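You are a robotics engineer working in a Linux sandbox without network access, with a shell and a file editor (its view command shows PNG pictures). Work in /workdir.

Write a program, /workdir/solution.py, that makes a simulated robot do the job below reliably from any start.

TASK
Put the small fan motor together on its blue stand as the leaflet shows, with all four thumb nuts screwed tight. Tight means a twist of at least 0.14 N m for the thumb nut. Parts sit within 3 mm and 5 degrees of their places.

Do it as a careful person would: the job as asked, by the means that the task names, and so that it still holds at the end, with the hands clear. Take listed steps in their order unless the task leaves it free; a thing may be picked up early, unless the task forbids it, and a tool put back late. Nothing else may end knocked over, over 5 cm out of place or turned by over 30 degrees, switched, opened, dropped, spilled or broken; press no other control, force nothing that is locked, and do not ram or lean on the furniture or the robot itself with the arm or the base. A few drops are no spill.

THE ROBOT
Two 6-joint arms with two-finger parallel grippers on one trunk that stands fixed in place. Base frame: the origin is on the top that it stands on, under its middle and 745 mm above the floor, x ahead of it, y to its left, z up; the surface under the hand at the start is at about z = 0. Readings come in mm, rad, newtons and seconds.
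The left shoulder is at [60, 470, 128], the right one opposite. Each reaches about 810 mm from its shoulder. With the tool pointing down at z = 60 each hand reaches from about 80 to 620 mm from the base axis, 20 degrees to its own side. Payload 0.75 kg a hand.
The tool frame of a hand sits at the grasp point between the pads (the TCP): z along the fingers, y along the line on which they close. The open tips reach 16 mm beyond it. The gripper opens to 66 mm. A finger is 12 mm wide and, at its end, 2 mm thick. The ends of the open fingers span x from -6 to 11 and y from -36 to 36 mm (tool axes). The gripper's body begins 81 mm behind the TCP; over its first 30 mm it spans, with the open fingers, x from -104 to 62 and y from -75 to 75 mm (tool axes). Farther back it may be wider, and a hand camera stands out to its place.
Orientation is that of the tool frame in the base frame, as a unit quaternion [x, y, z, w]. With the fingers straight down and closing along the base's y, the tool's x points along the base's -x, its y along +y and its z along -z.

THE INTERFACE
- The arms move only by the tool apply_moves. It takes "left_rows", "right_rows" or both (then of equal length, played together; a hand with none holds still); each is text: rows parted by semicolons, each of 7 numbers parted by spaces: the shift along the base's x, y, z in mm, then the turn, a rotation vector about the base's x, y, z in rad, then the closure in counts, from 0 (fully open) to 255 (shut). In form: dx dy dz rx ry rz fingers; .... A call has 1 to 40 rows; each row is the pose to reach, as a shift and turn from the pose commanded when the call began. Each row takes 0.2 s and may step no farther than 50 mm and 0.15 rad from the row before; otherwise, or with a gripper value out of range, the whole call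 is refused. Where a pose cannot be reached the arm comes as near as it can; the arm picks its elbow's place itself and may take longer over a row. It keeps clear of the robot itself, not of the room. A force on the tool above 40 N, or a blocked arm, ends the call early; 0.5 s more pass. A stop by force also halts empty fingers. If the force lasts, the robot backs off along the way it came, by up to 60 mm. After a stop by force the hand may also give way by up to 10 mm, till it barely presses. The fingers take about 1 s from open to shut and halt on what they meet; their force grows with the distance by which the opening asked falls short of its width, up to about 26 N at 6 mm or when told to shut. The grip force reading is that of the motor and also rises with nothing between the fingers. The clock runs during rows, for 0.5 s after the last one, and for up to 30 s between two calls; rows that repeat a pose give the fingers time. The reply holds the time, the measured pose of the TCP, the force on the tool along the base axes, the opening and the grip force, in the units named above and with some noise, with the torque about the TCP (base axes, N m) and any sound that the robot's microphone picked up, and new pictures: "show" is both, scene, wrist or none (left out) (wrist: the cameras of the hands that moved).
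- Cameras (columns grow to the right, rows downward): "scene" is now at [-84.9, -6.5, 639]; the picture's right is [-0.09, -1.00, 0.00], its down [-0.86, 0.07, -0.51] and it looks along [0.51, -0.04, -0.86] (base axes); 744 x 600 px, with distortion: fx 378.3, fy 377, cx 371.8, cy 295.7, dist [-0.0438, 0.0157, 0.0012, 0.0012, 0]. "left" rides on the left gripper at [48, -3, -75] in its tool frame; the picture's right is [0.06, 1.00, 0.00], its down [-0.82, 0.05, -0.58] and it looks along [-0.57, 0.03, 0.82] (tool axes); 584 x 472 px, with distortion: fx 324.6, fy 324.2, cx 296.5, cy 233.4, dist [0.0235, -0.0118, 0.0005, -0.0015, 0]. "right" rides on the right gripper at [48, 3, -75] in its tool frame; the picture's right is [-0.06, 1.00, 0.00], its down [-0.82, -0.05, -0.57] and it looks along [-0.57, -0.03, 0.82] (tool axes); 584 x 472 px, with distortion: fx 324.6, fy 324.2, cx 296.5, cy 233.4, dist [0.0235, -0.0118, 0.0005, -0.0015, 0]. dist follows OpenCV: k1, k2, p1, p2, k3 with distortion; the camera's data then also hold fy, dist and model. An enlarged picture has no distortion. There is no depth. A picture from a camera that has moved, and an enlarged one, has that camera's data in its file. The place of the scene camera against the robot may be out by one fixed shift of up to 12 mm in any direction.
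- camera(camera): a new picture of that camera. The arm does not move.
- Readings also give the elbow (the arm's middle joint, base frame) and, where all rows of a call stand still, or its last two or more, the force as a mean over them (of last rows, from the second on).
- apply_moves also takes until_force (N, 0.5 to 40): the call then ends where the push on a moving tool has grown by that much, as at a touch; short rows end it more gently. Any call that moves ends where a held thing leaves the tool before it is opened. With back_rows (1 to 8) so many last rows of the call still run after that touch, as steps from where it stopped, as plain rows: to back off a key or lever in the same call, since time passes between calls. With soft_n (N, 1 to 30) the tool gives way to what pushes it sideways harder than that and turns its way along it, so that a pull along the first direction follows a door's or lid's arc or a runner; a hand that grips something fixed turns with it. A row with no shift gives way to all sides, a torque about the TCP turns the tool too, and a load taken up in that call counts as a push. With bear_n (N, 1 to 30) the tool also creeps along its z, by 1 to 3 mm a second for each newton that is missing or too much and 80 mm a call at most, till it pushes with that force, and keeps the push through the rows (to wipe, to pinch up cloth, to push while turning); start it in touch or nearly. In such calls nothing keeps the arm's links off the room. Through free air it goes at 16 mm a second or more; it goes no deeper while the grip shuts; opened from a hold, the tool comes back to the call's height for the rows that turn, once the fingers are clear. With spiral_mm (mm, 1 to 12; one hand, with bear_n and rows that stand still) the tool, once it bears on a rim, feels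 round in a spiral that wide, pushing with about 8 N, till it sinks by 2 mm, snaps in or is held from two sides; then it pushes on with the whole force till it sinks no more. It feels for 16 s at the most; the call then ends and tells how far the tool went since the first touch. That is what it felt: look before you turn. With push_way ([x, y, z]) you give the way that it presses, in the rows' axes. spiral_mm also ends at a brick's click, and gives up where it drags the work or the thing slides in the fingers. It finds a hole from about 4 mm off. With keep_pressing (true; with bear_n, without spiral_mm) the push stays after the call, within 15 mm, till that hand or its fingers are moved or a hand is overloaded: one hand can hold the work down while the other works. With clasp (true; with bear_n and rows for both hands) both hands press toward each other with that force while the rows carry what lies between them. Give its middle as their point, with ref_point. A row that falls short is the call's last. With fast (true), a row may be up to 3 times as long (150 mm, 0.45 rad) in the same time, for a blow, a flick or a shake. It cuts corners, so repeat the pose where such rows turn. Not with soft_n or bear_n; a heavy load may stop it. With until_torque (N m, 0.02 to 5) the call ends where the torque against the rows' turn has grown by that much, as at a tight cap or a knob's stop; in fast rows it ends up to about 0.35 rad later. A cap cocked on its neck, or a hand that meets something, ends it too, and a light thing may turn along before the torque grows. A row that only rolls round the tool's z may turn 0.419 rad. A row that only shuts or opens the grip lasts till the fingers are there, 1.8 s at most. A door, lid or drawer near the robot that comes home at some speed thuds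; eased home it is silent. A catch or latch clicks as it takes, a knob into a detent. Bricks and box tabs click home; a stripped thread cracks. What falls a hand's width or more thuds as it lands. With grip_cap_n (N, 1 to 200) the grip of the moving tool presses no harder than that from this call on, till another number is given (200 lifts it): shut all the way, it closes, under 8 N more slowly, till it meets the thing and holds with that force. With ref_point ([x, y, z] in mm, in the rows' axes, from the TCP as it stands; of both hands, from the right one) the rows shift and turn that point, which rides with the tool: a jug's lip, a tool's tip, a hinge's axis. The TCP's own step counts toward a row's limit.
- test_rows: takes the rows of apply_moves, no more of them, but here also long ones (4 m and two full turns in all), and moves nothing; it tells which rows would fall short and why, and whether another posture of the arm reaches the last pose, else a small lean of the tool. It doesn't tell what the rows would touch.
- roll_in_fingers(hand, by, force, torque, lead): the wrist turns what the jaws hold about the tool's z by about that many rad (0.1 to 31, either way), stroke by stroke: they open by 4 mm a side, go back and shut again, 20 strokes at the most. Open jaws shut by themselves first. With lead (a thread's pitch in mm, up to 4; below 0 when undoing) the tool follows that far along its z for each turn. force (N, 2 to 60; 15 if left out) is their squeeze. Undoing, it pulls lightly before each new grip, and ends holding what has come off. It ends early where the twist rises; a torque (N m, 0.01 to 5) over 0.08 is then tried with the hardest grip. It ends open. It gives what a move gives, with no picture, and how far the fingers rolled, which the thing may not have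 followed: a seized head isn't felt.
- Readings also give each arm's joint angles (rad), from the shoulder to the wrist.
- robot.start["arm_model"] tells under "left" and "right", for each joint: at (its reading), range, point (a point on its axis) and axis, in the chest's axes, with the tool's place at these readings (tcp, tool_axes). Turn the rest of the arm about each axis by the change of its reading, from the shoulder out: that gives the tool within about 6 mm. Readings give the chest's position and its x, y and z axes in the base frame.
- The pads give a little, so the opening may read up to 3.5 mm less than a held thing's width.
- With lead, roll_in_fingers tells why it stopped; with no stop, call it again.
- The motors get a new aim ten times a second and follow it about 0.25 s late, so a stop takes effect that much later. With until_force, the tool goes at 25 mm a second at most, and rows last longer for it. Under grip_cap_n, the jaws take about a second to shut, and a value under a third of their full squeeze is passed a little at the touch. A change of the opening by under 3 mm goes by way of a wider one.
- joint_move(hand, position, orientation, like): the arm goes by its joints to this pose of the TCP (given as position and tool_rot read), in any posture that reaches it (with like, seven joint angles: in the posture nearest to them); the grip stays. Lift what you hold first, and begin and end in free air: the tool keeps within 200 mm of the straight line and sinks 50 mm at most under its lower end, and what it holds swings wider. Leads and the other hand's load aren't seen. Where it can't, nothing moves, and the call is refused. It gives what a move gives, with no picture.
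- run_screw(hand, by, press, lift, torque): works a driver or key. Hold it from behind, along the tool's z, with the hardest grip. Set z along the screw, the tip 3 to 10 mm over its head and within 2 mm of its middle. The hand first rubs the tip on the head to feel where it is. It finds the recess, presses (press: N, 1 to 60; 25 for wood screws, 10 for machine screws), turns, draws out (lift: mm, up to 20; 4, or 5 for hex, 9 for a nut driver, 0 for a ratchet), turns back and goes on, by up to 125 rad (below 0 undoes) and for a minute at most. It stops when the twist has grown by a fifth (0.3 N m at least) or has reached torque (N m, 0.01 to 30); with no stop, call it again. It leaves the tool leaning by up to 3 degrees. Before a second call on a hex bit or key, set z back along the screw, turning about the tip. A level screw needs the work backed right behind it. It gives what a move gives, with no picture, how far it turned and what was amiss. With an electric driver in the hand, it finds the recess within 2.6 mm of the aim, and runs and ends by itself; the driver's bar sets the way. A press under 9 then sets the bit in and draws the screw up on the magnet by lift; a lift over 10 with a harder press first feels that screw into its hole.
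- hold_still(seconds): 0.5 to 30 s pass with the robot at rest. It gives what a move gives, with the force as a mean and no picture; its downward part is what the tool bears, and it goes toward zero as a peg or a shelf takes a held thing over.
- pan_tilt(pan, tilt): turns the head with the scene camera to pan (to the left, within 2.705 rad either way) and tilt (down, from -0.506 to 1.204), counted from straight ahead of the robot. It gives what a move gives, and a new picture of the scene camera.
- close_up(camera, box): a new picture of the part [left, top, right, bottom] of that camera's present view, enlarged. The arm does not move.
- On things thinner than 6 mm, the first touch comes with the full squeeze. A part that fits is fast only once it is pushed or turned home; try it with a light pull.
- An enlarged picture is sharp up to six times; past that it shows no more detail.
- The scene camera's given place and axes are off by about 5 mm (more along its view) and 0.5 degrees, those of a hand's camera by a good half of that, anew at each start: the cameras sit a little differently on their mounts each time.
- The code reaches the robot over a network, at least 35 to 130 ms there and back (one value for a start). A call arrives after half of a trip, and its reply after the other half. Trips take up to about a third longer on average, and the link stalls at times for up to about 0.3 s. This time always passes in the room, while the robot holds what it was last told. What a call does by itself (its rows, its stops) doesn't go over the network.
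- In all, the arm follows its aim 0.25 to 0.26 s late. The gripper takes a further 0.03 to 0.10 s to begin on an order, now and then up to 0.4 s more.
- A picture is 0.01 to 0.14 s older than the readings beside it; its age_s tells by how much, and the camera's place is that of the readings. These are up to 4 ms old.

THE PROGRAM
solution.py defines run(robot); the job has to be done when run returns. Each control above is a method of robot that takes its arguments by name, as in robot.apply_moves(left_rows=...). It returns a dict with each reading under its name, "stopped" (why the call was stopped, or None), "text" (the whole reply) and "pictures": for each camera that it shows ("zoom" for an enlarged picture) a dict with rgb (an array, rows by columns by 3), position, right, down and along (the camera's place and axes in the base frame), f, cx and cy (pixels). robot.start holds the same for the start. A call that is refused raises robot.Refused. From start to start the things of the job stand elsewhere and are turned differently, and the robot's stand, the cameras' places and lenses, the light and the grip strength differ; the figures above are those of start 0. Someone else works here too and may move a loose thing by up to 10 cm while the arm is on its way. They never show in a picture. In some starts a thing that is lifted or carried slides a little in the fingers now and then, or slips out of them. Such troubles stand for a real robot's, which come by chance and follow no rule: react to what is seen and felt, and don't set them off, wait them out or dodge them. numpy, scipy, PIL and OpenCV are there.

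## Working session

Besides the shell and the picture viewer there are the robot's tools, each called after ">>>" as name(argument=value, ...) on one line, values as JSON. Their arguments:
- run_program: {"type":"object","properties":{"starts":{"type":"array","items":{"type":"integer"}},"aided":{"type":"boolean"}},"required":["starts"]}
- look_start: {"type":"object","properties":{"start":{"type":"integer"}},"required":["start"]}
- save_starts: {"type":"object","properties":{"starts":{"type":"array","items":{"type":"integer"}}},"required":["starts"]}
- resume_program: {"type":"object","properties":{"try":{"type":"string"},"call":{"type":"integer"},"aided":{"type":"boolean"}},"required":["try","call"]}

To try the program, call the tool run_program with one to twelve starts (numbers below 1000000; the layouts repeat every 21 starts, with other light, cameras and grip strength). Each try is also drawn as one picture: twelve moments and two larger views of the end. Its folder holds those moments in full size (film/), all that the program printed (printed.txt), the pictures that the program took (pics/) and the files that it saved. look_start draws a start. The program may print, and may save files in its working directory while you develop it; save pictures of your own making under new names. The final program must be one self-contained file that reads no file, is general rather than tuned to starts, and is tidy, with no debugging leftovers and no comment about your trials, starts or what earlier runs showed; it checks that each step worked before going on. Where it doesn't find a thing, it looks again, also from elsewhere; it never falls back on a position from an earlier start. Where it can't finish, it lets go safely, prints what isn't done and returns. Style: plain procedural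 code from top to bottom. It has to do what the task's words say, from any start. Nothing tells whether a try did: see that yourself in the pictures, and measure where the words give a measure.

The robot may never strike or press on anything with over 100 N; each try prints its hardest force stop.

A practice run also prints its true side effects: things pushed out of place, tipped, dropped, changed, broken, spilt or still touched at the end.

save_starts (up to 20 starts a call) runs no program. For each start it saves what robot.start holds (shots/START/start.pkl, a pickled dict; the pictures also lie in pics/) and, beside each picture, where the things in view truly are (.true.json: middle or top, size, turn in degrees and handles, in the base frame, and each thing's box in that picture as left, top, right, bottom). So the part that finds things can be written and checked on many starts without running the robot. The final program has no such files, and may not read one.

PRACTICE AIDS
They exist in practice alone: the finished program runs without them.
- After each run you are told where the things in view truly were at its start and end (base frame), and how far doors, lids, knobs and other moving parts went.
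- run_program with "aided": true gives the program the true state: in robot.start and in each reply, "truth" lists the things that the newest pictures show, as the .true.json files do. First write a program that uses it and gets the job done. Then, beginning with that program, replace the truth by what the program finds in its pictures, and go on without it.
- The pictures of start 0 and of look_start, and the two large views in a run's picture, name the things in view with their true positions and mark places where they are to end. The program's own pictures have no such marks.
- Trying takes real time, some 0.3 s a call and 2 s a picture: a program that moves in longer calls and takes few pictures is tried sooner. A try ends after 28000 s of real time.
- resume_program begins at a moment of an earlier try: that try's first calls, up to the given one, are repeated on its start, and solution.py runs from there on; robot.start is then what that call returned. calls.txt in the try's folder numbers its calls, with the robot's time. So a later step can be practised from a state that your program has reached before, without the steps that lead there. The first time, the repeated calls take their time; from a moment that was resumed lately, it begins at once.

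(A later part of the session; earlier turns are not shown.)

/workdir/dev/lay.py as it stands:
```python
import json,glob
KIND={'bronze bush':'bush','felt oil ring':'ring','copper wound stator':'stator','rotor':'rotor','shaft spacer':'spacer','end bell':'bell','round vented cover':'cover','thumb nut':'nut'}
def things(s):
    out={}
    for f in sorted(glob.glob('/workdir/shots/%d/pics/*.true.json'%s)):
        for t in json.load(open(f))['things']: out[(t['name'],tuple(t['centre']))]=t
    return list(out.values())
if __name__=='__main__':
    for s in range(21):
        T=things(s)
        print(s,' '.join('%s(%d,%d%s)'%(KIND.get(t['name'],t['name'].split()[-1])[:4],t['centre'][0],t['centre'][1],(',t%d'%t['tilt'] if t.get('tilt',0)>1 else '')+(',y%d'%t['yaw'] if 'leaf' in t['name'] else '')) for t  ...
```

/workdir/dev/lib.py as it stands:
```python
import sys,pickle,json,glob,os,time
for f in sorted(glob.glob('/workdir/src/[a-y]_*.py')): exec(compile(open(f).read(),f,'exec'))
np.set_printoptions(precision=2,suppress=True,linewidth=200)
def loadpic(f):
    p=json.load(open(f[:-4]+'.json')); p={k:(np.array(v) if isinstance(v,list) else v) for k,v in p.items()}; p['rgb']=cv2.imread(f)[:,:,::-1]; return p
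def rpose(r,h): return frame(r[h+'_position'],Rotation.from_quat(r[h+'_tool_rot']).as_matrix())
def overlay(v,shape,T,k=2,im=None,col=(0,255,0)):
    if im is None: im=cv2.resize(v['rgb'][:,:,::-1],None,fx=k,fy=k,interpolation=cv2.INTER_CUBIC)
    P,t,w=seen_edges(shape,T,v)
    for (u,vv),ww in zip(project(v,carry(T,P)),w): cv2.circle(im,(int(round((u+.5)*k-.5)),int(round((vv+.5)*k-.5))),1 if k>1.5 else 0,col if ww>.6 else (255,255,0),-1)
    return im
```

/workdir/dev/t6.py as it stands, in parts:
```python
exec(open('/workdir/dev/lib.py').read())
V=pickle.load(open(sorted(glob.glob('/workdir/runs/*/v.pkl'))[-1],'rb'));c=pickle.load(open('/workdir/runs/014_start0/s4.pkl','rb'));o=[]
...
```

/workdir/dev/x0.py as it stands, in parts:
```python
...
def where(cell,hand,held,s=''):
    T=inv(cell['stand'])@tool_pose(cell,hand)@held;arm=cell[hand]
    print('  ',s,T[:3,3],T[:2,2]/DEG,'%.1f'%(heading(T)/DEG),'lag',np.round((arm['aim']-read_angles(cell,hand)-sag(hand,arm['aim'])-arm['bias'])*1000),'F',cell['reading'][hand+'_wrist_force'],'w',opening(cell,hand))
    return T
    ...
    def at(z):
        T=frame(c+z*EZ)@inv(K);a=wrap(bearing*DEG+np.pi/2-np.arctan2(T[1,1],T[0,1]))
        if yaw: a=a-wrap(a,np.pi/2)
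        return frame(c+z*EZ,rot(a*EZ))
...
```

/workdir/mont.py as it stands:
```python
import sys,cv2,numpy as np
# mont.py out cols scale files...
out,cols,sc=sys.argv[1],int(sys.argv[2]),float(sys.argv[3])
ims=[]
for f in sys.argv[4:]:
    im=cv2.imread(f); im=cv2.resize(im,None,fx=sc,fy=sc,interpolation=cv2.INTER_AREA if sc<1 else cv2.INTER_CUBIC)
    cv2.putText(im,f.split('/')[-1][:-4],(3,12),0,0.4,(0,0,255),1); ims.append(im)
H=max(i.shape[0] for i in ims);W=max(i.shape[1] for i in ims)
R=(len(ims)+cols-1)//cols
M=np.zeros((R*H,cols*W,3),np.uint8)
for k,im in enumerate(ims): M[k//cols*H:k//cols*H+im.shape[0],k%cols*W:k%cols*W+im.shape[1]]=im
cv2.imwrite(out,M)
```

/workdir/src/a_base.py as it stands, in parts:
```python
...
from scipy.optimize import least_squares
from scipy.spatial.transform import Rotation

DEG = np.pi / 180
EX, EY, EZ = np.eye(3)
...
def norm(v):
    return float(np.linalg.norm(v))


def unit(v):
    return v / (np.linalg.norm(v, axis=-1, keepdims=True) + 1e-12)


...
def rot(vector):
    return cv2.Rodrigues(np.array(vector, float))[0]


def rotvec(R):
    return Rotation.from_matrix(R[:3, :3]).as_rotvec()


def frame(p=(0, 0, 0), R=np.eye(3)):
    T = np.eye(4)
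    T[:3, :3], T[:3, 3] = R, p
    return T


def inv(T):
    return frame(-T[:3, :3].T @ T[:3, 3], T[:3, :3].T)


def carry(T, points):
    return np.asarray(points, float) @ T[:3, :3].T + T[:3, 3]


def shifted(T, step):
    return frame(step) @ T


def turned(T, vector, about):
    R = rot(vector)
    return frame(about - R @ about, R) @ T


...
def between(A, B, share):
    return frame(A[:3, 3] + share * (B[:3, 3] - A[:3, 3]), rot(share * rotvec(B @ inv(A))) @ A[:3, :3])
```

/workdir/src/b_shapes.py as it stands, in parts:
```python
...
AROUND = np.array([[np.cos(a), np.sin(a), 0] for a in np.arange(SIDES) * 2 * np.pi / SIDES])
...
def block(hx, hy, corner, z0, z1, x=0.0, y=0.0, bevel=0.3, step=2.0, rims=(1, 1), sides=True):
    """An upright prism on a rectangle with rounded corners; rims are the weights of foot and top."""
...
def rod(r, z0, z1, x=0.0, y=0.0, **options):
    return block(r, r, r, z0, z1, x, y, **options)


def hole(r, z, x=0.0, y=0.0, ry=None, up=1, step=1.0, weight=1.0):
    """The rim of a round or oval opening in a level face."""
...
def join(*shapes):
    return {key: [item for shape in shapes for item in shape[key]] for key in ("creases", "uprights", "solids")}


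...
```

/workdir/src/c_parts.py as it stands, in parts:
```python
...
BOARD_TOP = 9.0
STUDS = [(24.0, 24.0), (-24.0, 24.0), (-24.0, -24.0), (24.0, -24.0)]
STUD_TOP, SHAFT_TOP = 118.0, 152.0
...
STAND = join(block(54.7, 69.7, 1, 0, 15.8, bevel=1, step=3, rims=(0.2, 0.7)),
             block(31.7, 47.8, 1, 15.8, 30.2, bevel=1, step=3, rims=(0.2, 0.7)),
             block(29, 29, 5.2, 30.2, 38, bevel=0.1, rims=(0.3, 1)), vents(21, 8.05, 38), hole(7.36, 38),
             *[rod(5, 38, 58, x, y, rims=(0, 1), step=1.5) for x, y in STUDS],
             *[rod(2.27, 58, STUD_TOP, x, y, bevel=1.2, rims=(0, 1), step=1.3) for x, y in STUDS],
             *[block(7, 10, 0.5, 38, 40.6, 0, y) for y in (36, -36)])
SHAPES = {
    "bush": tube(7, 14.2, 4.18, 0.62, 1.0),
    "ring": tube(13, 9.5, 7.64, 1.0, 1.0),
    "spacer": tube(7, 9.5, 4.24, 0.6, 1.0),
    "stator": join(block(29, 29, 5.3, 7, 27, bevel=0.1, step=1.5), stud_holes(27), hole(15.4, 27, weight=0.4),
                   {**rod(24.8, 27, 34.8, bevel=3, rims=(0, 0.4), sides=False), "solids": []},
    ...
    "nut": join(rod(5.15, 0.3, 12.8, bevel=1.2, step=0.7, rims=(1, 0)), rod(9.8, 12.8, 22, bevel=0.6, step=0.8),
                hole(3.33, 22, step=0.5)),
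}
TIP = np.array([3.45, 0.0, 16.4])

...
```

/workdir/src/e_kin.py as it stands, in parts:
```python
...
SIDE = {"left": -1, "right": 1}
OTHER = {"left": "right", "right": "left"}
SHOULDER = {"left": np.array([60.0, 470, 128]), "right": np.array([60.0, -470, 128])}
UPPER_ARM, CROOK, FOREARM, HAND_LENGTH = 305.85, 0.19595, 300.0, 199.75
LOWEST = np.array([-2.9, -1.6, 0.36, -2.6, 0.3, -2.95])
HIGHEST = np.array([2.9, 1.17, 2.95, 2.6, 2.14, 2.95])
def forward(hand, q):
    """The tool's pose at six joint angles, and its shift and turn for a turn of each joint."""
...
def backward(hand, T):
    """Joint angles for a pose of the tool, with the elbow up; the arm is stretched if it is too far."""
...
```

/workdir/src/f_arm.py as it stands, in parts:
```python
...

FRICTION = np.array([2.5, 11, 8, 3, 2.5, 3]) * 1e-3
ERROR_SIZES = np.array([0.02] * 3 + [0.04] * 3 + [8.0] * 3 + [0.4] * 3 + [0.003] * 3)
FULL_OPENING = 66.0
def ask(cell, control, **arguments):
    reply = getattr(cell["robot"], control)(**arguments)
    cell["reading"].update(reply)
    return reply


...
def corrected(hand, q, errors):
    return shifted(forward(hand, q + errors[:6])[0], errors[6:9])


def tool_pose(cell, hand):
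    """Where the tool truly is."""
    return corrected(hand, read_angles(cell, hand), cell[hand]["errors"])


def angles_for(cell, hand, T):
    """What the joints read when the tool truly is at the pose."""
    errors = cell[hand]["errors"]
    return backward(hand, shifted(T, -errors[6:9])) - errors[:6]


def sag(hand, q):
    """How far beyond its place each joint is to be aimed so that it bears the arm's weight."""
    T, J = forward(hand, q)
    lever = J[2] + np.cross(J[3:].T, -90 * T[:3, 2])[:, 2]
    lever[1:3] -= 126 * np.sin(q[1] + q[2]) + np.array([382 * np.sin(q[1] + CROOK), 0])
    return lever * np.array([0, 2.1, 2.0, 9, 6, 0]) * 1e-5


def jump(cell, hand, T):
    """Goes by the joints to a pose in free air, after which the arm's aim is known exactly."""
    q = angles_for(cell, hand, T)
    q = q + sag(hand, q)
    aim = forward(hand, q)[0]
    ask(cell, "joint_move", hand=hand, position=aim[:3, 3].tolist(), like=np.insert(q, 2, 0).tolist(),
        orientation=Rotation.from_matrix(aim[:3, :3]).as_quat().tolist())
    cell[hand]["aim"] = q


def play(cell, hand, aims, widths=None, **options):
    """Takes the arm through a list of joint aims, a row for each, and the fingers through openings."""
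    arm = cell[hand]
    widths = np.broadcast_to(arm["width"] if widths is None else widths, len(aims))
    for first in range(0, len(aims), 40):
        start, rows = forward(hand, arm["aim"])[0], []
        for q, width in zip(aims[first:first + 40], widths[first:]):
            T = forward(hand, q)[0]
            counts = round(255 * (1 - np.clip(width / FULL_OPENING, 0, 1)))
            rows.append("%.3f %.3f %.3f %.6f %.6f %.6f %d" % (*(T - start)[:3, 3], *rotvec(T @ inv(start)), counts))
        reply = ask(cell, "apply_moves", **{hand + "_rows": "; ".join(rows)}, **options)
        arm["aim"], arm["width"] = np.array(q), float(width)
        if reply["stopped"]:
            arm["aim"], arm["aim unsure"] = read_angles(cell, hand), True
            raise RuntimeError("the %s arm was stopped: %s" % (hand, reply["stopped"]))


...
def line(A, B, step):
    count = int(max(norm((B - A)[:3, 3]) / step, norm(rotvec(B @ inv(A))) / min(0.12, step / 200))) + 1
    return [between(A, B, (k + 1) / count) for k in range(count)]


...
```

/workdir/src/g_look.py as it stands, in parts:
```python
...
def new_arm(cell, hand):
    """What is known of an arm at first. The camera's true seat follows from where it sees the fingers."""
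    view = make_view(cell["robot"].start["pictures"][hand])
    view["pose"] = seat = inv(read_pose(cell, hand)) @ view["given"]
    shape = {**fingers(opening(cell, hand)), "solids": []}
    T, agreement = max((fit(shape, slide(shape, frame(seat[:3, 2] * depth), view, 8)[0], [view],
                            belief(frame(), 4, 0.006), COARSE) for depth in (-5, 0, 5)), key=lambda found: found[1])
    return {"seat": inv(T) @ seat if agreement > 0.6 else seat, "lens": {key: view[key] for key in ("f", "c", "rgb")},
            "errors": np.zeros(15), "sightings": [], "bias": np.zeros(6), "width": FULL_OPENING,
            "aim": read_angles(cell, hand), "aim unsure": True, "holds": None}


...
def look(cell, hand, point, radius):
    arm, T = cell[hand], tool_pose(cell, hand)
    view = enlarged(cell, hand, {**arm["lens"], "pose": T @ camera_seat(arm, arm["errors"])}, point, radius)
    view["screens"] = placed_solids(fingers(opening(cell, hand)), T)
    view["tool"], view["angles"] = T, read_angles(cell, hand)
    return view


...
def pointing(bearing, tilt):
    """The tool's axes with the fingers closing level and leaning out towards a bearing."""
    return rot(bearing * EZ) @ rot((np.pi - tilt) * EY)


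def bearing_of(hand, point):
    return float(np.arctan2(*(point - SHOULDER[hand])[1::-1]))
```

```bash
cd /workdir
python3 - <<'E'
import re
p='/workdir/src/c_parts.py';s=open(p).read()
s=s.replace('''TIP = np.array''','''BOARD = block(135, 310, 1, -BOARD_TOP, 0, bevel=0.5, step=5, rims=(0.5, 1))

# For each part: its radius and height, into how many like turns it repeats (0: it is round), and its
# grip: the height of the finger tips, the opening before and after, and the favoured tilt in degrees.
PARTS = {kind: dict(zip(("radius", "height", "fold", "tips", "open", "shut", "tilt"), row)) for kind, row in {
    "bush": (7, 14.2, 0, 5.0, 32, 13.2, 20),
    "ring": (13, 9.5, 0, 1.5, 44, 24.6, 20),
    "spacer": (7, 9.5, 0, 1.5, 32, 12.9, 20),
    "stator": (39, 34.5, 4, 11.0, 66, 57.8, 10),
    "rotor": (15, 118.2, 0, 80.0, 40, 7.5, 20),
    "bell": (39, 18, 4, 8.0, 66, 57.7, 10),
    "cover": (44, 25.5, 4, 15.5, 46, 23.2, 20),
    "nut": (10, 22, 0, 11.5, 38, 18.8, 0)}.items()}

# The leaflet's steps: the part, where it goes on the stand, the heights of its foot at which it has
# to enter a hole or pass over a rod, and the height at which it is home.
STEPS = [dict(zip(("kind", "at", "mouths", "seat"), row)) for row in (
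    ("bush", (0, 0), (38,), 34),
    ("ring", (0, 0), (48,), 38),
    ("stator", (0, 0), (111,), 51),
    ("rotor", (0, 0), (54,), 34.5),
    ("spacer", (0, 0), (152,), 78.5),
    ("bell", (0, 0), (142, 118), 78),
    ("bush", (0, 0), (152, 96), 92),
    ("ring", (0, 0), (152, 106), 96),
    ("cover", (0, 0), (140, 110), 96),
    *[("nut", stud, (118,), 110) for stud in STUDS])]
TIP = np.array''')
s=s.replace('''                hole(3.33, 22, step=0.5)),
''','''                hole(3.33, 22, step=0.5)),
    "holder": join(rod(15, 0, 16, bevel=0.6, step=1), hole(4.6, 16)),
''')
open(p,'w').write(s)

p='/workdir/src/f_arm.py';s=open(p).read()
a=s.index('def jump');
s=s[:a]+'''def friction(cell, hand, q):
    """How far each moving joint trails its aim. That of shoulder and elbow grows with their load."""
    return FRICTION + cell[hand]["drag"] * (np.abs(sag(hand, q)) + 0.004) * [0, 1, 1, 0, 0, 0]


def resting_aim(cell, hand, q):
    return q + sag(hand, q) + cell[hand]["bias"]


def jump(cell, hand, q):
    """Goes by the joints to a posture in free air, after which the arm's aim is known exactly."""
    q = q + sag(hand, q)
    aim = forward(hand, q)[0]
    reply = ask(cell, "joint_move", hand=hand, position=aim[:3, 3].tolist(), like=np.insert(q, 2, 0).tolist(),
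                orientation=Rotation.from_matrix(aim[:3, :3]).as_quat().tolist())
    cell[hand]["aim"], cell[hand]["aim unsure"] = q, False
    heed_stop(cell, hand, reply)


def heed_stop(cell, hand, reply):
    if reply["stopped"]:
        for each in SIDE:
            cell[each]["aim unsure"] = True
        cell[hand]["aim"] = read_angles(cell, hand)
        raise RuntimeError(reply["stopped"])


def row_share(hand, a, b):
    """The step between two aims as a share of the longest that a row may take."""
    if np.abs(a - b)[:5].max() < 1e-9:
        return abs(a[5] - b[5]) / 0.41
    A, B = forward(hand, a)[0], forward(hand, b)[0]
    return max(norm((B - A)[:3, 3]) / 46, norm(rotvec(B @ inv(A))) / 0.14)


def play(cell, hand, aims, width=None):
    """Takes the arm through a list of joint aims, a row or more for each, with the fingers at an opening."""
    arm = cell[hand]
    arm["width"] = arm["width"] if width is None else min(width, FULL_OPENING)
    counts = round(255 * (1 - arm["width"] / FULL_OPENING))
    aims = [q for a, b in zip([arm["aim"], *aims], aims) for q in np.linspace(a, b, int(row_share(hand, a, b)) + 2)[1:]]
    for first in range(0, len(aims), 40):
        start = forward(hand, arm["aim"])[0]
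        rows = ["%.3f %.3f %.3f %.6f %.6f %.6f %d" % (*(T - start)[:3, 3], *rotvec(T @ inv(start)), counts)
                for T in (forward(hand, q)[0] for q in aims[first:first + 40])]
        reply = ask(cell, "apply_moves", **{hand + "_rows": "; ".join(rows)})
        arm["aim"] = aims[first + len(rows) - 1]
        heed_stop(cell, hand, reply)


def set_fingers(cell, hand, width, rows=2):
    play(cell, hand, [cell[hand]["aim"]] * rows, width)


def reach(cell, hand, T):
    """Angles for a pose, and by how much the tool has to lean outwards to get its tips there."""
    tip = carry(T, TIP)
    axis = unit(np.cross(tip - SHOULDER[hand], EZ))
    for slant in np.r_[0:0.12:0.005, 0.12:1.2:0.02]:
        q = angles_for(cell, hand, turned(T, slant * axis, tip) if slant else T)
        if q[2] > LOWEST[2] and q[4] < HIGHEST[4]:
            break
    return q, slant


def straight(cell, hand, A, B, step):
    """Angles that take the tool in a line from one pose to another, both included."""
    count = int(max(norm((B - A)[:3, 3]) / step, norm(rotvec(B @ inv(A))) / min(0.12, step / 200))) + 2
    path = np.unwrap([reach(cell, hand, between(A, B, share))[0] for share in np.linspace(0, 1, count)], axis=0)
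    return list(path.clip(-3.1, 3.1))


def follow(cell, hand, path, width=None):
    """Takes the soft joints along a path of angles, aiming ahead against their weight and friction."""
    before = read_angles(cell, hand)
    lead, aims = cell[hand]["aim"] - resting_aim(cell, hand, before), []
    for q in path:
        most = friction(cell, hand, q)
        lead = np.clip(np.clip(lead, -most, most) + 5 * (q - before), -most, most)
        aims.append(resting_aim(cell, hand, q) + lead)
        before = q
    play(cell, hand, aims, width)


def glide(cell, hand, T, step):
    """Moves the tool in a straight line to a pose, by so many mm a row."""
    follow(cell, hand, straight(cell, hand, tool_pose(cell, hand), T, step)[1:])


def shaken(aim, size, count=10):
    """Aims that swing about one aim by less and less, which frees the joints from their friction."""
    return [aim + size * (-1) ** k * (1 - k / count) for k in range(count + 1)]


def relax(cell, hand, q):
    """Brings all joints to rest at a posture in free air, and notes how far they hang from their aims."""
    play(cell, hand, shaken(resting_aim(cell, hand, q), np.array([14, 28, -28, 24, 24, 24]) * 1e-3))
    cell[hand]["bias"] += 0.6 * (q - read_angles(cell, hand))


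# ---------------------------------------------------------------- fine moves
# The last millimetres are gone by the shoulder alone, on its arc, while friction locks the other
# joints. "held" is the frame that is to arrive, given in the tool's axes.

def on_arc(cell, hand, q, held, z):
    """Turns the shoulder of a posture till the held frame is at a height. Gives angles, pose and rates."""
    q, errors = q.copy(), cell[hand]["errors"]
    for _ in range(4):
        T, J = forward(hand, q + errors[:6])
        J[:3] += np.cross(J[3:].T, T[:3, :3] @ held[:3, 3]).T
        T = shifted(T, errors[6:9]) @ held
        q[1] += (z - T[2, 3]) / J[2, 1]
    return q, T, J


def height_of(cell, hand, held):
    return (tool_pose(cell, hand) @ held)[2, 3]


def stroke(cell, hand, held, z, free=False):
    """Moves or presses the held frame to a height. In free air this also measures the shoulder's friction."""
    arm, now = cell[hand], read_angles(cell, hand)
    q = on_arc(cell, hand, now, held, z)[0]
    trail = np.sign(q[1] - now[1]) * friction(cell, hand, q)[1]
    aim = arm["aim"].copy()
    aim[1] = resting_aim(cell, hand, q)[1] + trail
    play(cell, hand, np.linspace(arm["aim"], aim, 5)[1:])
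    if free:
        arm["drag"] = np.clip(arm["drag"] * (1 + 0.7 * (q[1] - read_angles(cell, hand)[1]) / trail), 0.2, 1.6)
    return height_of(cell, hand, held) - z


def poise(cell, hand, held, goal, above, calm):
    """Comes to rest with the held frame so many mm above its goal, on the shoulder's arc."""
    q = on_arc(cell, hand, reach(cell, hand, goal @ inv(held))[0], held, goal[2, 3] + above + 9)[0]
    glide(cell, hand, corrected(hand, q, cell[hand]["errors"]), 7)
    if calm:
        relax(cell, hand, q)
    short = stroke(cell, hand, held, goal[2, 3] + above, height_of(cell, hand, held) > goal[2, 3] + above + 3)
    log(cell, "poise short %.1f drag %.2f" % (short, cell[hand]["drag"]), "bias", cell[hand]["bias"] * 1e3, "q", q)  # DEV


def steady(cell, hand, held, goal, within, fold):
    """Sets the wrist so that the shoulder's arc takes the held frame to its goal, in heading too if fold."""
    arm, joints = cell[hand], [1, 3, 4, 5]
    weights = np.array([10, 10, 10, 60, 60, 100 if fold else 5])
    for tries in range(10):
        q = read_angles(cell, hand)
        _, T, J = on_arc(cell, hand, q, held, goal[2, 3])
        off = np.r_[(goal - T)[:3, 3], rotvec(goal @ inv(T))]
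        change = np.zeros(6)
        change[joints] = np.linalg.lstsq(J[:, joints] * weights[:, None], off * weights, rcond=None)[0]
        slack = 1 + 0.08 * tries
        wrong = np.abs(change) * [0, 0, 0, *np.linalg.norm(J[:2, 3:5], axis=0), 30 if fold else 5] > 0.7 * within * slack
        if tries == 9 or not wrong.any() or (norm(off[:2]) < within * slack and (not fold or abs(off[5]) < within * slack / 40)):
            log(cell, "steady", tries, off[:2], off[3:] / DEG)  # DEV
            return
        q = q + wrong * change.clip(-0.08, 0.08)
        play(cell, hand, shaken(np.where(wrong, resting_aim(cell, hand, q), arm["aim"]), wrong * 0.02))
        arm["bias"] += 0.4 * wrong * (q - read_angles(cell, hand)).clip(-0.015, 0.015)


'''
s=s.replace('FRICTION = np.array([2.5, 11, 8, 3, 2.5, 3]) * 1e-3','FRICTION = np.array([2.5, 0, 0, 3, 3, 3]) * 1e-3')
open(p,'w').write(s)

p='/workdir/src/g_look.py';s=open(p).read()
s=s.replace('''"width": FULL_OPENING,
            "aim": read_angles(cell, hand), "aim unsure": True, "holds": None}''','''"drag": 0.8, "width": FULL_OPENING,
            "aim": read_angles(cell, hand), "aim unsure": True, "parked": False, "holds": None, "grip": frame()}''')
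s=s.replace('''    view["tool"], view["angles"]''','''    view["tool"], view["angles"]''')
open(p,'w').write(s)
E
cat > src/h_room.py <<'E'
# ---------------------------------------------------------------- what is in the way
# Obstacles are points. A finger is a convex solid, given for a shut hand, and the hand's body is boxes.

FINGER = np.array([[-1, 0, 0.367, 7.5], [1, 0, 0.327, 13.8], [0, -1, -0.102, -1.7], [0, 1, 0.454, 8.8], [0, 0, 1, 16.4],
                   [1, 0, -0.27, 42.5], [-1, 0, -0.17, 34.6], [0, 1, 0, 27], [0, 0, -1, 81]])
FINGER /= np.linalg.norm(FINGER[:, :3], axis=1, keepdims=True)
BODY = np.array([[(-17, -77, -103), (22, 77, -78)], [(-40, -36, -140), (31, 36, -88)], [(22, -12, -97), (62, 12, -73)],
                 [(-110, -24, -143), (-40, 24, -98)], [(-40, -40, -235), (40, 40, -140)]], float)
BODY_CORNERS = np.array([corner for box in BODY for corner in itertools.product(*box.T)])


def dots(shape):
    """Points on a shape's edges and sides, a few mm apart."""
    P = np.vstack([c[:, :3] for c in shape["creases"]]
                  + [[x, y, z] + r * AROUND for x, y, r, z0, z1, *_ in shape["uprights"] for z in np.r_[z0:z1:4.0]])
    P = P[np.argsort(-np.abs(P[:, 2] - P[:, 2].mean()))]
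    return P[np.unique(np.round(P / 3.5), axis=0, return_index=True)[1]]


DOTS = {kind: dots(shape) for kind, shape in {**SHAPES, "stand": STAND}.items()}
OWN_DOTS = np.vstack([[0, 0, z] + (50 if z < 30 else 32) * AROUND for z in range(10, 620, 18)]
                     + [[*at[:2], z] + (105 if z < 30 else 75) * AROUND for at in SHOULDER.values() for z in (20, 60, 100, 140)])


def floor_at(cell, points, margin=0.0):
    local = np.abs(carry(inv(cell["board"]), points))
    return BOARD_TOP * ((local[..., 0] < 135 + margin) & (local[..., 1] < 310 + margin))


def home(cell, step, z=None, turn=0.0):
    """The pose of a step's part on the motor, at its seat or with its foot at another height."""
    return cell["stand"] @ frame((*step["at"], step["seat"] if z is None else z), rot(turn * EZ))


def obstacles(cell, but=None):
    return np.vstack([OWN_DOTS, cell["clutter"], carry(cell["stand"], DOTS["stand"])]
                     + [carry(home(cell, step), DOTS[step["kind"]]) for step in cell["fitted"]]
                     + [carry(thing["pose"], DOTS[thing["kind"]]) for thing in cell["loose"] if thing is not but])


def tip_corners(width):
    return np.array([(x, y, TIP[2]) for x in (-1.5, 8.4) for y in (-width / 2, width / 2)])


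def clearance(cell, hand, T, q, width, points, load=None):
    """The least room between the points or the floor and the arm's lower parts, with a load (kind, grip)."""
    wrist = carry(T, -HAND_LENGTH * EZ)
    elbow = SHOULDER[hand] + UPPER_ARM * rot(SIDE[hand] * q[0] * EZ) @ rot((q[1] + CROOK) * EY)[:, 2]
    high = points[points[:, 2] > min(wrist[2], elbow[2]) - 70] - wrist
    along = unit(elbow - wrist)
    gaps = [np.linalg.norm(high - (high @ along).clip(0, FOREARM)[:, None] * along, axis=1).min(initial=99) - 40]
    corners = carry(T, BODY_CORNERS)
    gaps.append((corners[:, 2] - floor_at(cell, corners, 8)).min() - 2)
    local = carry(inv(T), points)
    near = local[(np.abs(local - [-24, 0, -110]) < [116, 117, 157]).all(1)]
    gaps += [np.maximum(low - near, near - high).max(1).min(initial=99) - 3 for low, high in BODY]
    near[:, 1] = np.abs(near[:, 1]) - width / 2
    gaps.append((near @ FINGER[:, :3].T - FINGER[:, 3]).max(1).min(initial=99))
    if load:
        part, local = PARTS[load[0]], carry(inv(load[1]), local)
        beside = np.hypot(local[:, 0], local[:, 1]) - part["radius"]
        gaps.append(np.maximum(beside, np.abs(local[:, 2] - part["height"] / 2) - part["height"] / 2).min())
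        gaps.append(carry(T @ load[1], DOTS[load[0]])[:, 2].min() - BOARD_TOP)
    return min(gaps)


def load_of(cell, hand):
    return cell[hand]["holds"] and (cell[hand]["holds"], cell[hand]["grip"])


def eased(hand, path):
    """The same path in rows that begin and end slowly."""
    gone = np.cumsum([0] + [row_share(hand, a, b) + 1e-6 for a, b in zip(path, path[1:])])
    u = np.linspace(0, 1, int(1.65 * gone[-1]) + 3)[1:]
    u = gone[-1] * (u - 0.55 * np.sin(2 * np.pi * u) / (2 * np.pi))
    return list(np.transpose([np.interp(u, gone, angles) for angles in np.transpose(path)])) if gone[-1] > 0.02 else []


def travel(cell, hand, B, width=None):
    """Rises as far as is needed to pass over what is in the way, swings across and sinks to a pose."""
    arm, points, ways = cell[hand], obstacles(cell), []
    if arm["aim unsure"]:
        if not arm["parked"]:
            glide(cell, hand, shifted(tool_pose(cell, hand), max(15, 200 - tool_pose(cell, hand)[2, 3]) * EZ), 12)
        jump(cell, hand, np.clip(read_angles(cell, hand), LOWEST, HIGHEST))
    A, widest = tool_pose(cell, hand), max(opening(cell, hand), width or 0)
    for z in np.arange(min(A[2, 3], B[2, 3], 340), 341, 20):
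        A1, B1 = (shifted(T, max(0, z - T[2, 3]) * EZ) for T in (A, B))
        up, down = straight(cell, hand, A, A1, 25), straight(cell, hand, B, B1, 25)[::-1]
        across = np.linspace(up[-1], down[0], int(np.abs(up[-1] - down[0]) @ [20, 15, 12, 7, 7, 4]) + 2)
        poses = [corrected(hand, q, arm["errors"]) for q in across]
        room = min(min(clearance(cell, hand, T, q, widest, points, load_of(cell, hand)), carry(T, TIP)[2] - BOARD_TOP)
                   for T, q in zip(poses, across))
        ways.append((min(room, 20) - z / 100, room, up, across, down))
        if room > 20:
            break
    _, room, *legs = max(ways, key=lambda way: way[0])
    log(cell, "travel", hand, "to", B[:3, 3], "room %.0f" % room, "z %.0f" % z)  # DEV
    if room < 0:
        raise RuntimeError("the %s arm finds no free way" % hand)
    arm["parked"], arm["bias"] = False, 0.3 * arm["bias"]
    follow(cell, hand, [q for leg in legs for q in eased(hand, leg)] + [legs[2][-1]], width)


def parking_pose(hand):
    return frame((250, -430 * SIDE[hand], 300), pointing(0, 0))


def park(cell, hand):
    if not cell[hand]["parked"]:
        travel(cell, hand, parking_pose(hand))
        cell[hand]["parked"] = True


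E
cat > src/i_plan.py <<'E'
# ---------------------------------------------------------------- choosing hands and grips
# A grasp is the tool's pose in a part's axes; a grip is the part's pose in the tool's axes.

TURNS = np.arange(24) * 15 * DEG
TILTS = (0, 10, 20, 28, 35, 50, -20, -40)
FULL_ROLL = 2.8
RELAY_COST = 30.0


def pose_cost(cell, hand, T, width, points, slant=0.0, margin=0.0, load=None):
    """How awkward and tight a pose is; infinite where it can't be had with the slant that is allowed."""
    if norm(carry(T, -HAND_LENGTH * EZ) - SHOULDER[hand]) > 625 + 220 * slant:
        return np.inf
    q, needed = reach(cell, hand, T)
    if needed > slant or (q < LOWEST).any() or (q > HIGHEST).any():
        return np.inf
    room = clearance(cell, hand, T, q, width, points, load) - margin
    if room < 0.5:
        return np.inf
    return (60 / (min(room, 15) + 1) - 3.75 + 10 * needed / DEG + 12 * max(0, 1 - q[2]) + 60 * max(0, 0.55 - q[4])
            + 3 * q[3] ** 2 + 0.4 * q[5] ** 2)


def plain_grasp(kind, tilt, turn=0.0):
    R = pointing(turn, tilt * DEG)
    across = -R @ [1.0 if kind == "nut" else TIP[0], 0, 12]
    return frame((*across[:2], PARTS[kind]["tips"] - (tip_corners(0) @ R[2]).min()), R)


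def release_height(step):
    """The spacer's seat lies inside the winding, so it is let go just above and slides home."""
    return step["seat"] + {"spacer": 6.0, "nut": 5.7}.get(step["kind"], 0.0)


def place_cost(cell, hand, step, grasp, turn, points):
    kind, cost = step["kind"], 0.0
    if kind == "nut":
        T = home(cell, step, release_height(step), turn) @ grasp
        if abs(reach(cell, hand, T)[0][5] + SIDE[hand] * (FULL_ROLL - 0.1)) > 0.2:
            return np.inf
        return pose_cost(cell, hand, T, 19, points[points[:, 2] < STUD_TOP], 9 * DEG)
    for z, spread in ((release_height(step), 6), (step["mouths"][0] + 5, 1)):
        if cost < np.inf:
            cost += pose_cost(cell, hand, home(cell, step, z, turn) @ grasp, PARTS[kind]["shut"] + spread, points, DEG)
    return cost


def pick_cost(cell, hand, thing, grasp, points):
    """The cost of taking a thing with a grasp, and that grasp, raised as far as the floor demands."""
    width, T = PARTS[thing["kind"]]["open"], thing["pose"] @ grasp
    if T[2, 2] > -0.55:
        return np.inf, grasp
    tips = carry(T, np.vstack([tip_corners(width), tip_corners(PARTS[thing["kind"]]["shut"])]))
    rise = max(0.0, (floor_at(cell, tips, 1.5) + 0.7 - tips[:, 2]).max())
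    T = shifted(T, rise * EZ)
    cost = rise ** 2 + pose_cost(cell, hand, T, width, points) if rise < 6 else np.inf
    if cost < np.inf:
        cost += pose_cost(cell, hand, shifted(T, 35 * EZ), width, points, 6 * DEG) / 10
    return cost, inv(thing["pose"]) @ T


def grip_turns(kind):
    return range(0, 24, 6 if kind in ("stator", "bell") else 1)


def place_options(cell, steps):
    """For each hand and tilt, the cost of placing at each turn of the hand about the part."""
    kind, points = steps[0]["kind"], obstacles(cell)
    options = {}
    for hand, tilt in itertools.product(SIDE, TILTS[:1 if kind == "nut" else 6]):
        costs = np.full(24, np.inf)
        for k in grip_turns(kind):
            costs[k] = min(place_cost(cell, hand, step, plain_grasp(kind, tilt), TURNS[k], points) for step in steps)
        options[hand, tilt] = costs
    return options


def plan_pick(cell, things, options, hands=tuple(SIDE), relay=True):
    """The best way to take one of the things: straight to the motor, or else to a free spot first."""
    kind, plans = things[0]["kind"], []
    fold = 6 if PARTS[kind]["fold"] else 1
    roundabout = min(costs.min() for costs in options.values()) + RELAY_COST if relay else np.inf
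    for thing, hand, tilt, k in itertools.product(things, hands, TILTS, grip_turns(kind)):
        direct = options[hand, tilt][k % fold::fold].min() if (hand, tilt) in options else np.inf
        plans.append({"thing": thing, "hand": hand, "grasp": (tilt, TURNS[k]), "direct": direct <= roundabout,
                      "cost": min(direct, roundabout) + 0.2 * abs(tilt - PARTS[kind]["tilt"]) + 8 * thing["misses"].count((hand, k // 3))})
    best, points = {"cost": np.inf}, {id(thing): obstacles(cell, thing) for thing in things}
    for plan in sorted(plans, key=lambda plan: plan["cost"]):
        if plan["cost"] >= best["cost"]:
            break
        cost, grasp = pick_cost(cell, plan["hand"], plan["thing"], plain_grasp(kind, *plan["grasp"]), points[id(plan["thing"])])
        if plan["cost"] + cost < best["cost"]:
            best = {**plan, "cost": plan["cost"] + cost, "grasp": grasp, "way": (plan["hand"], round(plan["grasp"][1] / TURNS[1]) // 3)}
            best["info"] = (plan["grasp"][0], round(plan["grasp"][1] / DEG), round(cost, 1))  # DEV
    return best


def plan_place(cell, hand, steps):
    """The step and the turn at which the part in the hand is best put on, if there is one."""
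    points, grasp = obstacles(cell), inv(cell[hand]["grip"])
    turns = TURNS[::6] if PARTS[steps[0]["kind"]]["fold"] else TURNS
    cost, step, turn = min(((place_cost(cell, hand, step, grasp, turn, points), step, turn) for step in steps for turn in turns),
                           key=lambda option: option[0])
    log(cell, "place", hand, step["at"], round(turn / DEG), "cost %.1f" % cost)  # DEV
    return (step, turn) if cost < np.inf else None


def plan_relay(cell, hand, steps):
    """A pose on a free, level spot at which to stand the held part, so that it can be taken again better."""
    kind, grasp, points = cell[hand]["holds"], inv(cell[hand]["grip"]), obstacles(cell)
    radius, options = PARTS[kind]["radius"], place_options(cell, steps)
    taker = min(options, key=lambda option: options[option].min() + 4 * (option[0] != hand))[0]
    spots = np.array(list(itertools.product(np.r_[130:500:12.0], np.r_[-330:400:12.0], [0.0])))
    spots = spots[floor_at(cell, spots, radius + 20) == floor_at(cell, spots, -radius - 12)]
    spots[:, 2] = floor_at(cell, spots)
    room = cKDTree(points[:, :2]).query(spots[:, :2])[0] - radius
    tall = cKDTree(points[points[:, 2] > 70, :2]).query(spots[:, :2])[0]
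    merit = room.clip(max=50) + tall.clip(max=130) / 3 - np.linalg.norm(spots - tool_pose(cell, hand)[:3, 3], axis=1) / 50
    for each in (hand, taker):
        merit -= (np.abs(np.linalg.norm((spots - SHOULDER[each])[:, :2], axis=1) - 410) - 110).clip(0) / 2
    merit[room < 15] = -np.inf
    choices = []
    while len(choices) < 8 and merit.max() > -np.inf and not any(cost < 15 for cost, _ in choices):
        spot = spots[np.argmax(merit)]
        merit[np.linalg.norm(spots - spot, axis=1) < 45] = -np.inf
        cost, pose = min(((pose_cost(cell, hand, pose @ grasp, PARTS[kind]["shut"] + 10, points), pose)
                          for pose in (frame(spot, rot(turn * EZ)) for turn in TURNS)), key=lambda choice: choice[0])
        if cost < np.inf:
            onward = plan_pick(cell, [{"kind": kind, "pose": pose, "misses": []}], options, relay=False)["cost"]
            cost += min(onward - min(options[option].min() for option in options if option[0] == taker), 200) if onward < np.inf else 200
        choices.append((cost, pose))
    cost, pose = min(choices, key=lambda choice: choice[0], default=(np.inf, None))
    log(cell, "relay", hand, "->", taker, "at", pose[:3, 3], "cost %.1f" % cost, len(choices))  # DEV
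    if cost == np.inf:
        raise RuntimeError("there is no free spot for the %s" % kind)
    return pose


def watch(cell, hand, point, turn=0.0, distance=190.0, tilt=10):
    """Takes the empty hand to where its camera sees a point from above, turned so far from the arm's line."""
    points, seat, choices = obstacles(cell), cell[hand]["seat"][:3, 3], []
    for farther, aside, steep in itertools.product((0, 40, 90), (0, -0.5, 0.5, -1, 1), (-10, 0, 10, 20, 30, 40)):
        R = pointing(bearing_of(hand, point) + turn + aside, steep * DEG)
        T = frame(point - R @ (seat + (distance + farther) * rot(-22 * DEG * EY)[:, 2]), R)
        choices.append((farther / 8 + 8 * abs(aside) + abs(steep - tilt) / 4, T))
    best = (np.inf, None)
    for cost, T in sorted(choices, key=lambda choice: choice[0]):
        if cost < best[0]:
            best = min(best, (cost + pose_cost(cell, hand, T, FULL_OPENING, points, margin=18), T), key=lambda choice: choice[0])
    if best[1] is None:
        raise RuntimeError("the %s hand can't get a view of %s" % (hand, np.round(point)))
    park(cell, OTHER[hand])
    travel(cell, hand, best[1], FULL_OPENING)


E
sed -i 's/^from scipy.spatial.transform import Rotation/from scipy.spatial import cKDTree\nfrom scipy.spatial.transform import Rotation/' src/a_base.py
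cat > dev/plan_test.py <<'E'
exec(open('/workdir/dev/lib.py').read());sys.path.insert(0,'/workdir/dev');from lay import *
exec(open('/workdir/dev/z.py').read())
OUT=[]
def log(cell,*a): OUT.append(' '.join(str(x) for x in a))
def read_angles(cell,hand): return cell[hand]['q']
def opening(cell,hand): return cell[hand]['width']
ROWS=[0]
def follow(cell,hand,path,width=None):
    cell[hand]['q']=path[-1];ROWS[0]+=len(path)
    P=np.array(path)
    if P[:,4].min()<.2 or P[:,1].min()<-1.7 or P[:,2].max()>3: OUT.append('!!LIMIT %s %s'%(P.min(0),P.max(0)))
    if width: cell[hand]['width']=width
for s in map(int,sys.argv[1:]):
    t0=time.time();T=things(s);cell={'fitted':[]};ROWS[0]=0
    truth_world(cell,T,True)
    for h in SIDE: cell[h]={'errors':np.zeros(15),'seat':frame([48,0,-75]),'parked':True,'aim unsure':False,'holds':None,'bias':np.zeros(6),'width':66,'q':backward(h,parking_pose(h))}
    todo=list(STEPS);line=[]
    try:
      while todo:
        steps=todo if todo[0]['kind']=='nut' else todo[:1];kind=steps[0]['kind']
        plan=plan_pick(cell,[t for t in cell['loose'] if t['kind']==kind],place_options(cell,steps))
        if plan['cost']==np.inf: line.append(kind+' NO PLAN');break
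        h,th=plan['hand'],plan['thing'];watch(cell,h,carry(th['pose'],PARTS[kind]['height']/2*EZ))
        G=th['pose']@plan['grasp'];travel(cell,h,shifted(G,35*EZ),PARTS[kind]['open'])
        cell['loose']=[t for t in cell['loose'] if t is not th];cell[h].update(holds=kind,grip=inv(plan['grasp']),width=PARTS[kind]['shut'])
        line.append('%s:%s%s'%(kind[:4],h[0],str(plan['info'][::2]).replace(' ','').replace('np.float64','')))
        if plan['direct']:
            step,turn=plan_place(cell,h,steps);line[-1]+='>%d,%s'%(round(turn/DEG),OUT[-1].split()[-1])
            travel(cell,h,home(cell,step,(152 if len(cell['fitted'])>3 else 118)+22,turn)@plan['grasp'])
            cell['fitted'].append(step);todo=[x for x in todo if x is not step];cell[h]['holds']=None;watch(cell,h,carry(cell['stand'],80*EZ))
        else:
            P=plan_relay(cell,h,steps);line[-1]+=' '+OUT[-1];travel(cell,h,shifted(P@plan['grasp'],25*EZ));cell['loose'].append({'kind':kind,'pose':P,'misses':[]});cell[h]['holds']=None
            if len(line)>22: break
    except RuntimeError as e: line.append(str(e))
    print(s,'%.1fs'%(time.time()-t0),'rows',ROWS[0],' | '.join(line),[o for o in OUT if o.startswith('!!') or (o.startswith('travel') and float(o.split('room')[1].split()[0])<15)]);OUT.clear()
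E
cat > dev/z.py <<'E'
import os,pickle,time
np.set_printoptions(precision=1,suppress=True,linewidth=220)
KIND={'bronze bush':'bush','felt oil ring':'ring','copper wound stator':'stator','rotor':'rotor','shaft spacer':'spacer','end bell':'bell','round vented cover':'cover','thumb nut':'nut'}
def log(cell,*a): print('%6.1f'%cell['reading']['time'],*a,flush=True)
def truth_world(cell,T,first):
    S=[t for t in T if 'stand' in t['name']][0]['centre']
    if first:
        cell['stand']=frame([S[0],S[1],9]);cell['board']=frame([S[0]+10,S[1],9]);cell['clutter']=np.zeros((0,3))
        for t in T:
            if 'leaflet' in t['name']:
                cell['clutter']=carry(frame([*t['centre'][:2],0],rot((t['yaw']+90)*DEG*EZ)),[(-96+z*.52,y,z) for y in np.linspace(-210,210,29) for z in np.linspace(0,265,20)])
    cell['loose']=[{'kind':'holder','pose':frame(carry(cell['board'],[75,-125,0])),'misses':[]}]
    for t in T:
        if t['name'] in KIND and (np.abs(np.subtract(t['centre'][:2],S[:2])).max()>32):
            k=KIND[t['name']];c=np.array(t['centre']);d=c-cell['board'][:3,3];out=np.sign(d[0])*EX if abs(abs(d[0])-135)<abs(abs(d[1])-310) else np.sign(d[1])*EY
            R=rot(np.cross(EZ,out)*t['tilt']*DEG)@rot((t['yaw']*DEG if PARTS[k]['fold'] else 0)*EZ)
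            if t['tilt']>60: R=rot(t['yaw']*DEG*EZ)@rot(t['tilt']*DEG*EY)
            cell['loose'].append({'kind':k,'pose':frame(c-R[:,2]*PARTS[k]['height']/2,R),'misses':[]})
E
export OMP_NUM_THREADS=1; (python3 dev/plan_test.py 0 1 2 3 > /tmp/a.txt 2>&1 &  python3 dev/plan_test.py 4 5 6 7 > /tmp/b.txt 2>&1; wait); cat /tmp/a.txt /tmp/b.txt
```

```text
0 11.8s rows 1081 bush:l(35,(2.2))>300,28.3 | ring:l(50,(3.9))>45,19.2 | stat:l(10,(0.3))>0,3.2 | roto:r(20,(0.0))>0,0.0 | spac:l(20,(0.8))>0,10.4 | bell:l(10,(0.0))>0,4.9 | bush:l(20,(0.9))>45,15.2 | ring:l(20,(1.2))>345,8.0 | cove:r(20,(0.6))>0,8.4 | nut:r(0,(0.0))>165,5.7 | nut:l(0,(4.3))>270,2.7 | nut:r(0,(3.3))>60,16.3 | nut:r(20,(1.1)) relay right -> left at [178. -30.   0.] cost 0.0 1 | nut:l(0,(0.0))>135,4.5 []
1 4.0s rows 432 bush:r(35,(3.2))>90,23.0 | ring:l(50,(5.1))>195,18.4 | stat:l(10,(0.3))>90,3.3 | roto:l(20,(0.0))>15,0.0 | spac:l(20,(1.3))>15,10.3 | bell:l(20,(0.0))>180,4.8 | bush NO PLAN []
2 10.0s rows 1113 bush:r(35,(3.0))>285,24.1 | ring:l(50,(4.3))>0,19.2 | stat:l(10,(0.7))>180,3.2 | roto:r(20,(0.0))>345,0.0 | spac:l(20,(8.7))>315,10.4 | bell:l(10,(0.2))>0,4.9 | bush:r(20,(0.0))>30,15.8 | ring:r(20,(0.3))>330,8.4 | cove:r(20,(0.4))>0,9.1 | nut:l(0,(0.0))>165,2.7 | nut:r(0,(0.2))>180,5.7 | nut:l(0,(21.5))>225,4.5 | nut:l(20,(1.0)) relay left -> right at [178. -18.   0.] cost 0.0 1 | nut:r(0,(0.0))>75,16.3 []
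3 13.5s rows 1050 bush:r(35,(2.1))>300,24.1 | ring:l(50,(3.8))>150,19.2 | stat:l(10,(0.0))>0,3.2 | roto:l(20,(0.0))>0,0.0 | spac:l(20,(1.8))>300,10.4 | bell:l(10,(0.0))>90,4.9 | bush:l(20,(0.0))>30,15.2 | ring:r(20,(4.4))>330,8.4 | cove:r(20,(0.1))>180,8.4 | nut:r(0,(0.0))>165,5.7 | nut:l(0,(3.2))>180,2.7 | nut:r(0,(0.0))>165,16.3 | nut:r(20,(0.2)) relay right -> left at [178. -30.   0.] cost 0.0 1 | nut:l(0,(0.0))>180,4.5 []
4 7.8s rows 1168 bush:r(35,(2.4))>300,23.0 | ring:l(50,(7.3))>120,18.4 | stat:l(20,(0.2))>90,4.0 | roto:l(20,(0.0))>345,0.0 | spac:l(10,(0.0))>15,9.8 | bell:l(10,(0.2))>270,3.9 | bush:l(20,(1.2))>315,15.2 | ring:r(35,(2.4))>315,8.2 | cove:r(28,(0.0))>90,9.4 | nut:l(0,(1.0))>180,2.5 | nut:r(0,(0.0)) relay right -> left at [190. -30.   0.] cost 0.0 1 | nut:l(0,(0.0))>180,2.7 | nut:r(0,(0.0)) relay right -> left at [190. -30.   0.] cost 0.0 1 | nut:l(0,(0.0))>210,2.9 | nut:r(0,(0.0)) relay right -> left at [190. -30.   0.] cost 0.0 1 | nut:l(0,(0.0))>180,4.9 []
5 9.9s rows 1158 bush:r(35,(0.8))>345,23.0 | ring:l(50,(3.7))>210,18.4 | stat:l(10,(0.3))>270,3.3 | roto:l(20,(0.1))>345,0.0 | spac:l(10,(0.0))>345,9.8 | bell:l(10,(0.4))>180,3.9 | bush:l(20,(1.3))>315,15.2 | ring:l(20,(0.3))>0,8.0 | cove:r(28,(3.0))>90,9.4 | nut:l(0,(0.0))>165,2.5 | nut:l(0,(1.0))>150,2.7 | nut:r(0,(0.0)) relay right -> left at [190. -30.   0.] cost 0.0 1 | nut:l(0,(0.0))>225,2.9 | nut:r(0,(0.0)) relay right -> left at [166. -30.   0.] cost 0.0 1 | nut:l(0,(0.0))>180,4.9 []
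6 10.6s rows 1032 bush:l(35,(2.3))>300,28.3 | ring:l(50,(3.7))>15,19.2 | stat:l(10,(0.3))>0,3.2 | roto:r(20,(0.0))>15,0.0 | spac:l(20,(0.1))>15,10.4 | bell:l(10,(0.1))>0,4.9 | bush:l(20,(3.0))>105,15.2 | ring:l(20,(0.0))>30,8.0 | cove:r(20,(0.8))>270,8.7 | nut:l(0,(0.0))>165,2.7 | nut:r(0,(0.0))>165,5.7 | nut:r(0,(1.9))>120,16.3 | nut:l(10,(3.2)) relay left -> left at [418. 186.   9.] cost 0.0 1 | nut:l(0,(0.0))>120,4.5 []
7 15.5s rows 1179 bush:r(35,(3.3))>315,24.1 | ring:l(50,(3.7))>150,19.2 | stat:l(10,(2.0))>180,3.2 | roto:r(20,(0.0))>345,0.0 | spac:r(20,(0.7))>15,10.7 | bell:l(10,(0.2))>270,4.9 | bush:l(20,(1.2))>0,15.2 | ring:l(20,(1.3))>60,8.0 | cove:r(20,(0.1))>0,8.4 | nut:r(0,(0.0))>150,5.7 | nut:r(0,(0.0))>150,16.3 | nut:r(0,(0.0)) relay right -> left at [178. -30.   0.] cost 0.0 1 | nut:l(0,(0.0))>195,2.7 | nut:r(35,(0.6)) relay right -> left at [178. -30.   0.] cost 2.8 1 | nut:l(0,(0.0))>135,4.5 []
```

```bash
cd /workdir && ls runs/008_start1/pics runs/007_start1/pics runs/009_start18/pics runs/009_start9/pics | grep -v json | tr '\n' ' '; python3 mont.py view/m.png 5 0.42 runs/007_start1/pics/*zoom.png
```

```text
runs/007_start1/pics: 000_left.png 000_right.png 000_scene.png  runs/008_start1/pics: 000_left.png 000_right.png 000_scene.png  runs/009_start18/pics: 000_left.png 000_right.png 000_scene.png 006_zoom.png 012_zoom.png 016_zoom.png 020_zoom.png 024_zoom.png 028_zoom.png 032_zoom.png 036_zoom.png 040_zoom.png 044_zoom.png 049_zoom.png 054_zoom.png 059_zoom.png 064_zoom.png 068_zoom.png 072_zoom.png 076_zoom.png 081_zoom.png 086_zoom.png 090_zoom.png 093_zoom.png 097_zoom.png 100_zoom.png 104_zoom.png 107_zoom.png 112_zoom.png 115_zoom.png 120_zoom.png 125_zoom.png 128_zoom.png 132_zoom.png 135_zoom.png 139_zoom.png 142_zoom.png 147_zoom.png 150_zoom.png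  runs/009_start9/pics: 000_left.png 000_right.png 000_scene.png 006_zoom.png 010_zoom.png 014_zoom.png 018_zoom.png 022_zoom.png 026_zoom.png 030_zoom.png 034_zoom.png 038_zoom.png 043_zoom.png 048_zoom.png 054_zoom.png 059_zoom.png 063_zoom.png 068_zoom.png 074_zoom.png 080_zoom.png 085_zoom.png 091_zoom.png 094_zoom.png 098_zoom.png 103_zoom.png 108_zoom.png 111_zoom.png 115_zoom.png 119_zoom.png 123_zoom.png 126_zoom.png 130_zoom.png 133_zoom.png 137_zoom.png 140_zoom.png 144_zoom.png 147_zoom.png 150_zoom.png 154_zoom.png [ WARN:0@0.023] global loadsave.cpp:275 findDecoder imread_('runs/007_start1/pics/*zoom.png'): can't open/read file: check file path/integrity
Traceback (most recent call last):
  File "/workdir/mont.py", line 6, in <module>
    im=cv2.imread(f); im=cv2.resize(im,None,fx=sc,fy=sc,interpolation=cv2.INTER_AREA if sc<1 else cv2.INTER_CUBIC)
                         ~~~~~~~~~~^^^^^^^^^^^^^^^^^^^^^^^^^^^^^^^^^^^^^^^^^^^^^^^^^^^^^^^^^^^^^^^^^^^^^^^^^^^^^^^
cv2.error: OpenCV(4.12.0) /io/opencv/modules/imgproc/src/resize.cpp:4208: error: (-215:Assertion failed) !ssize.empty() in function 'resize'
```

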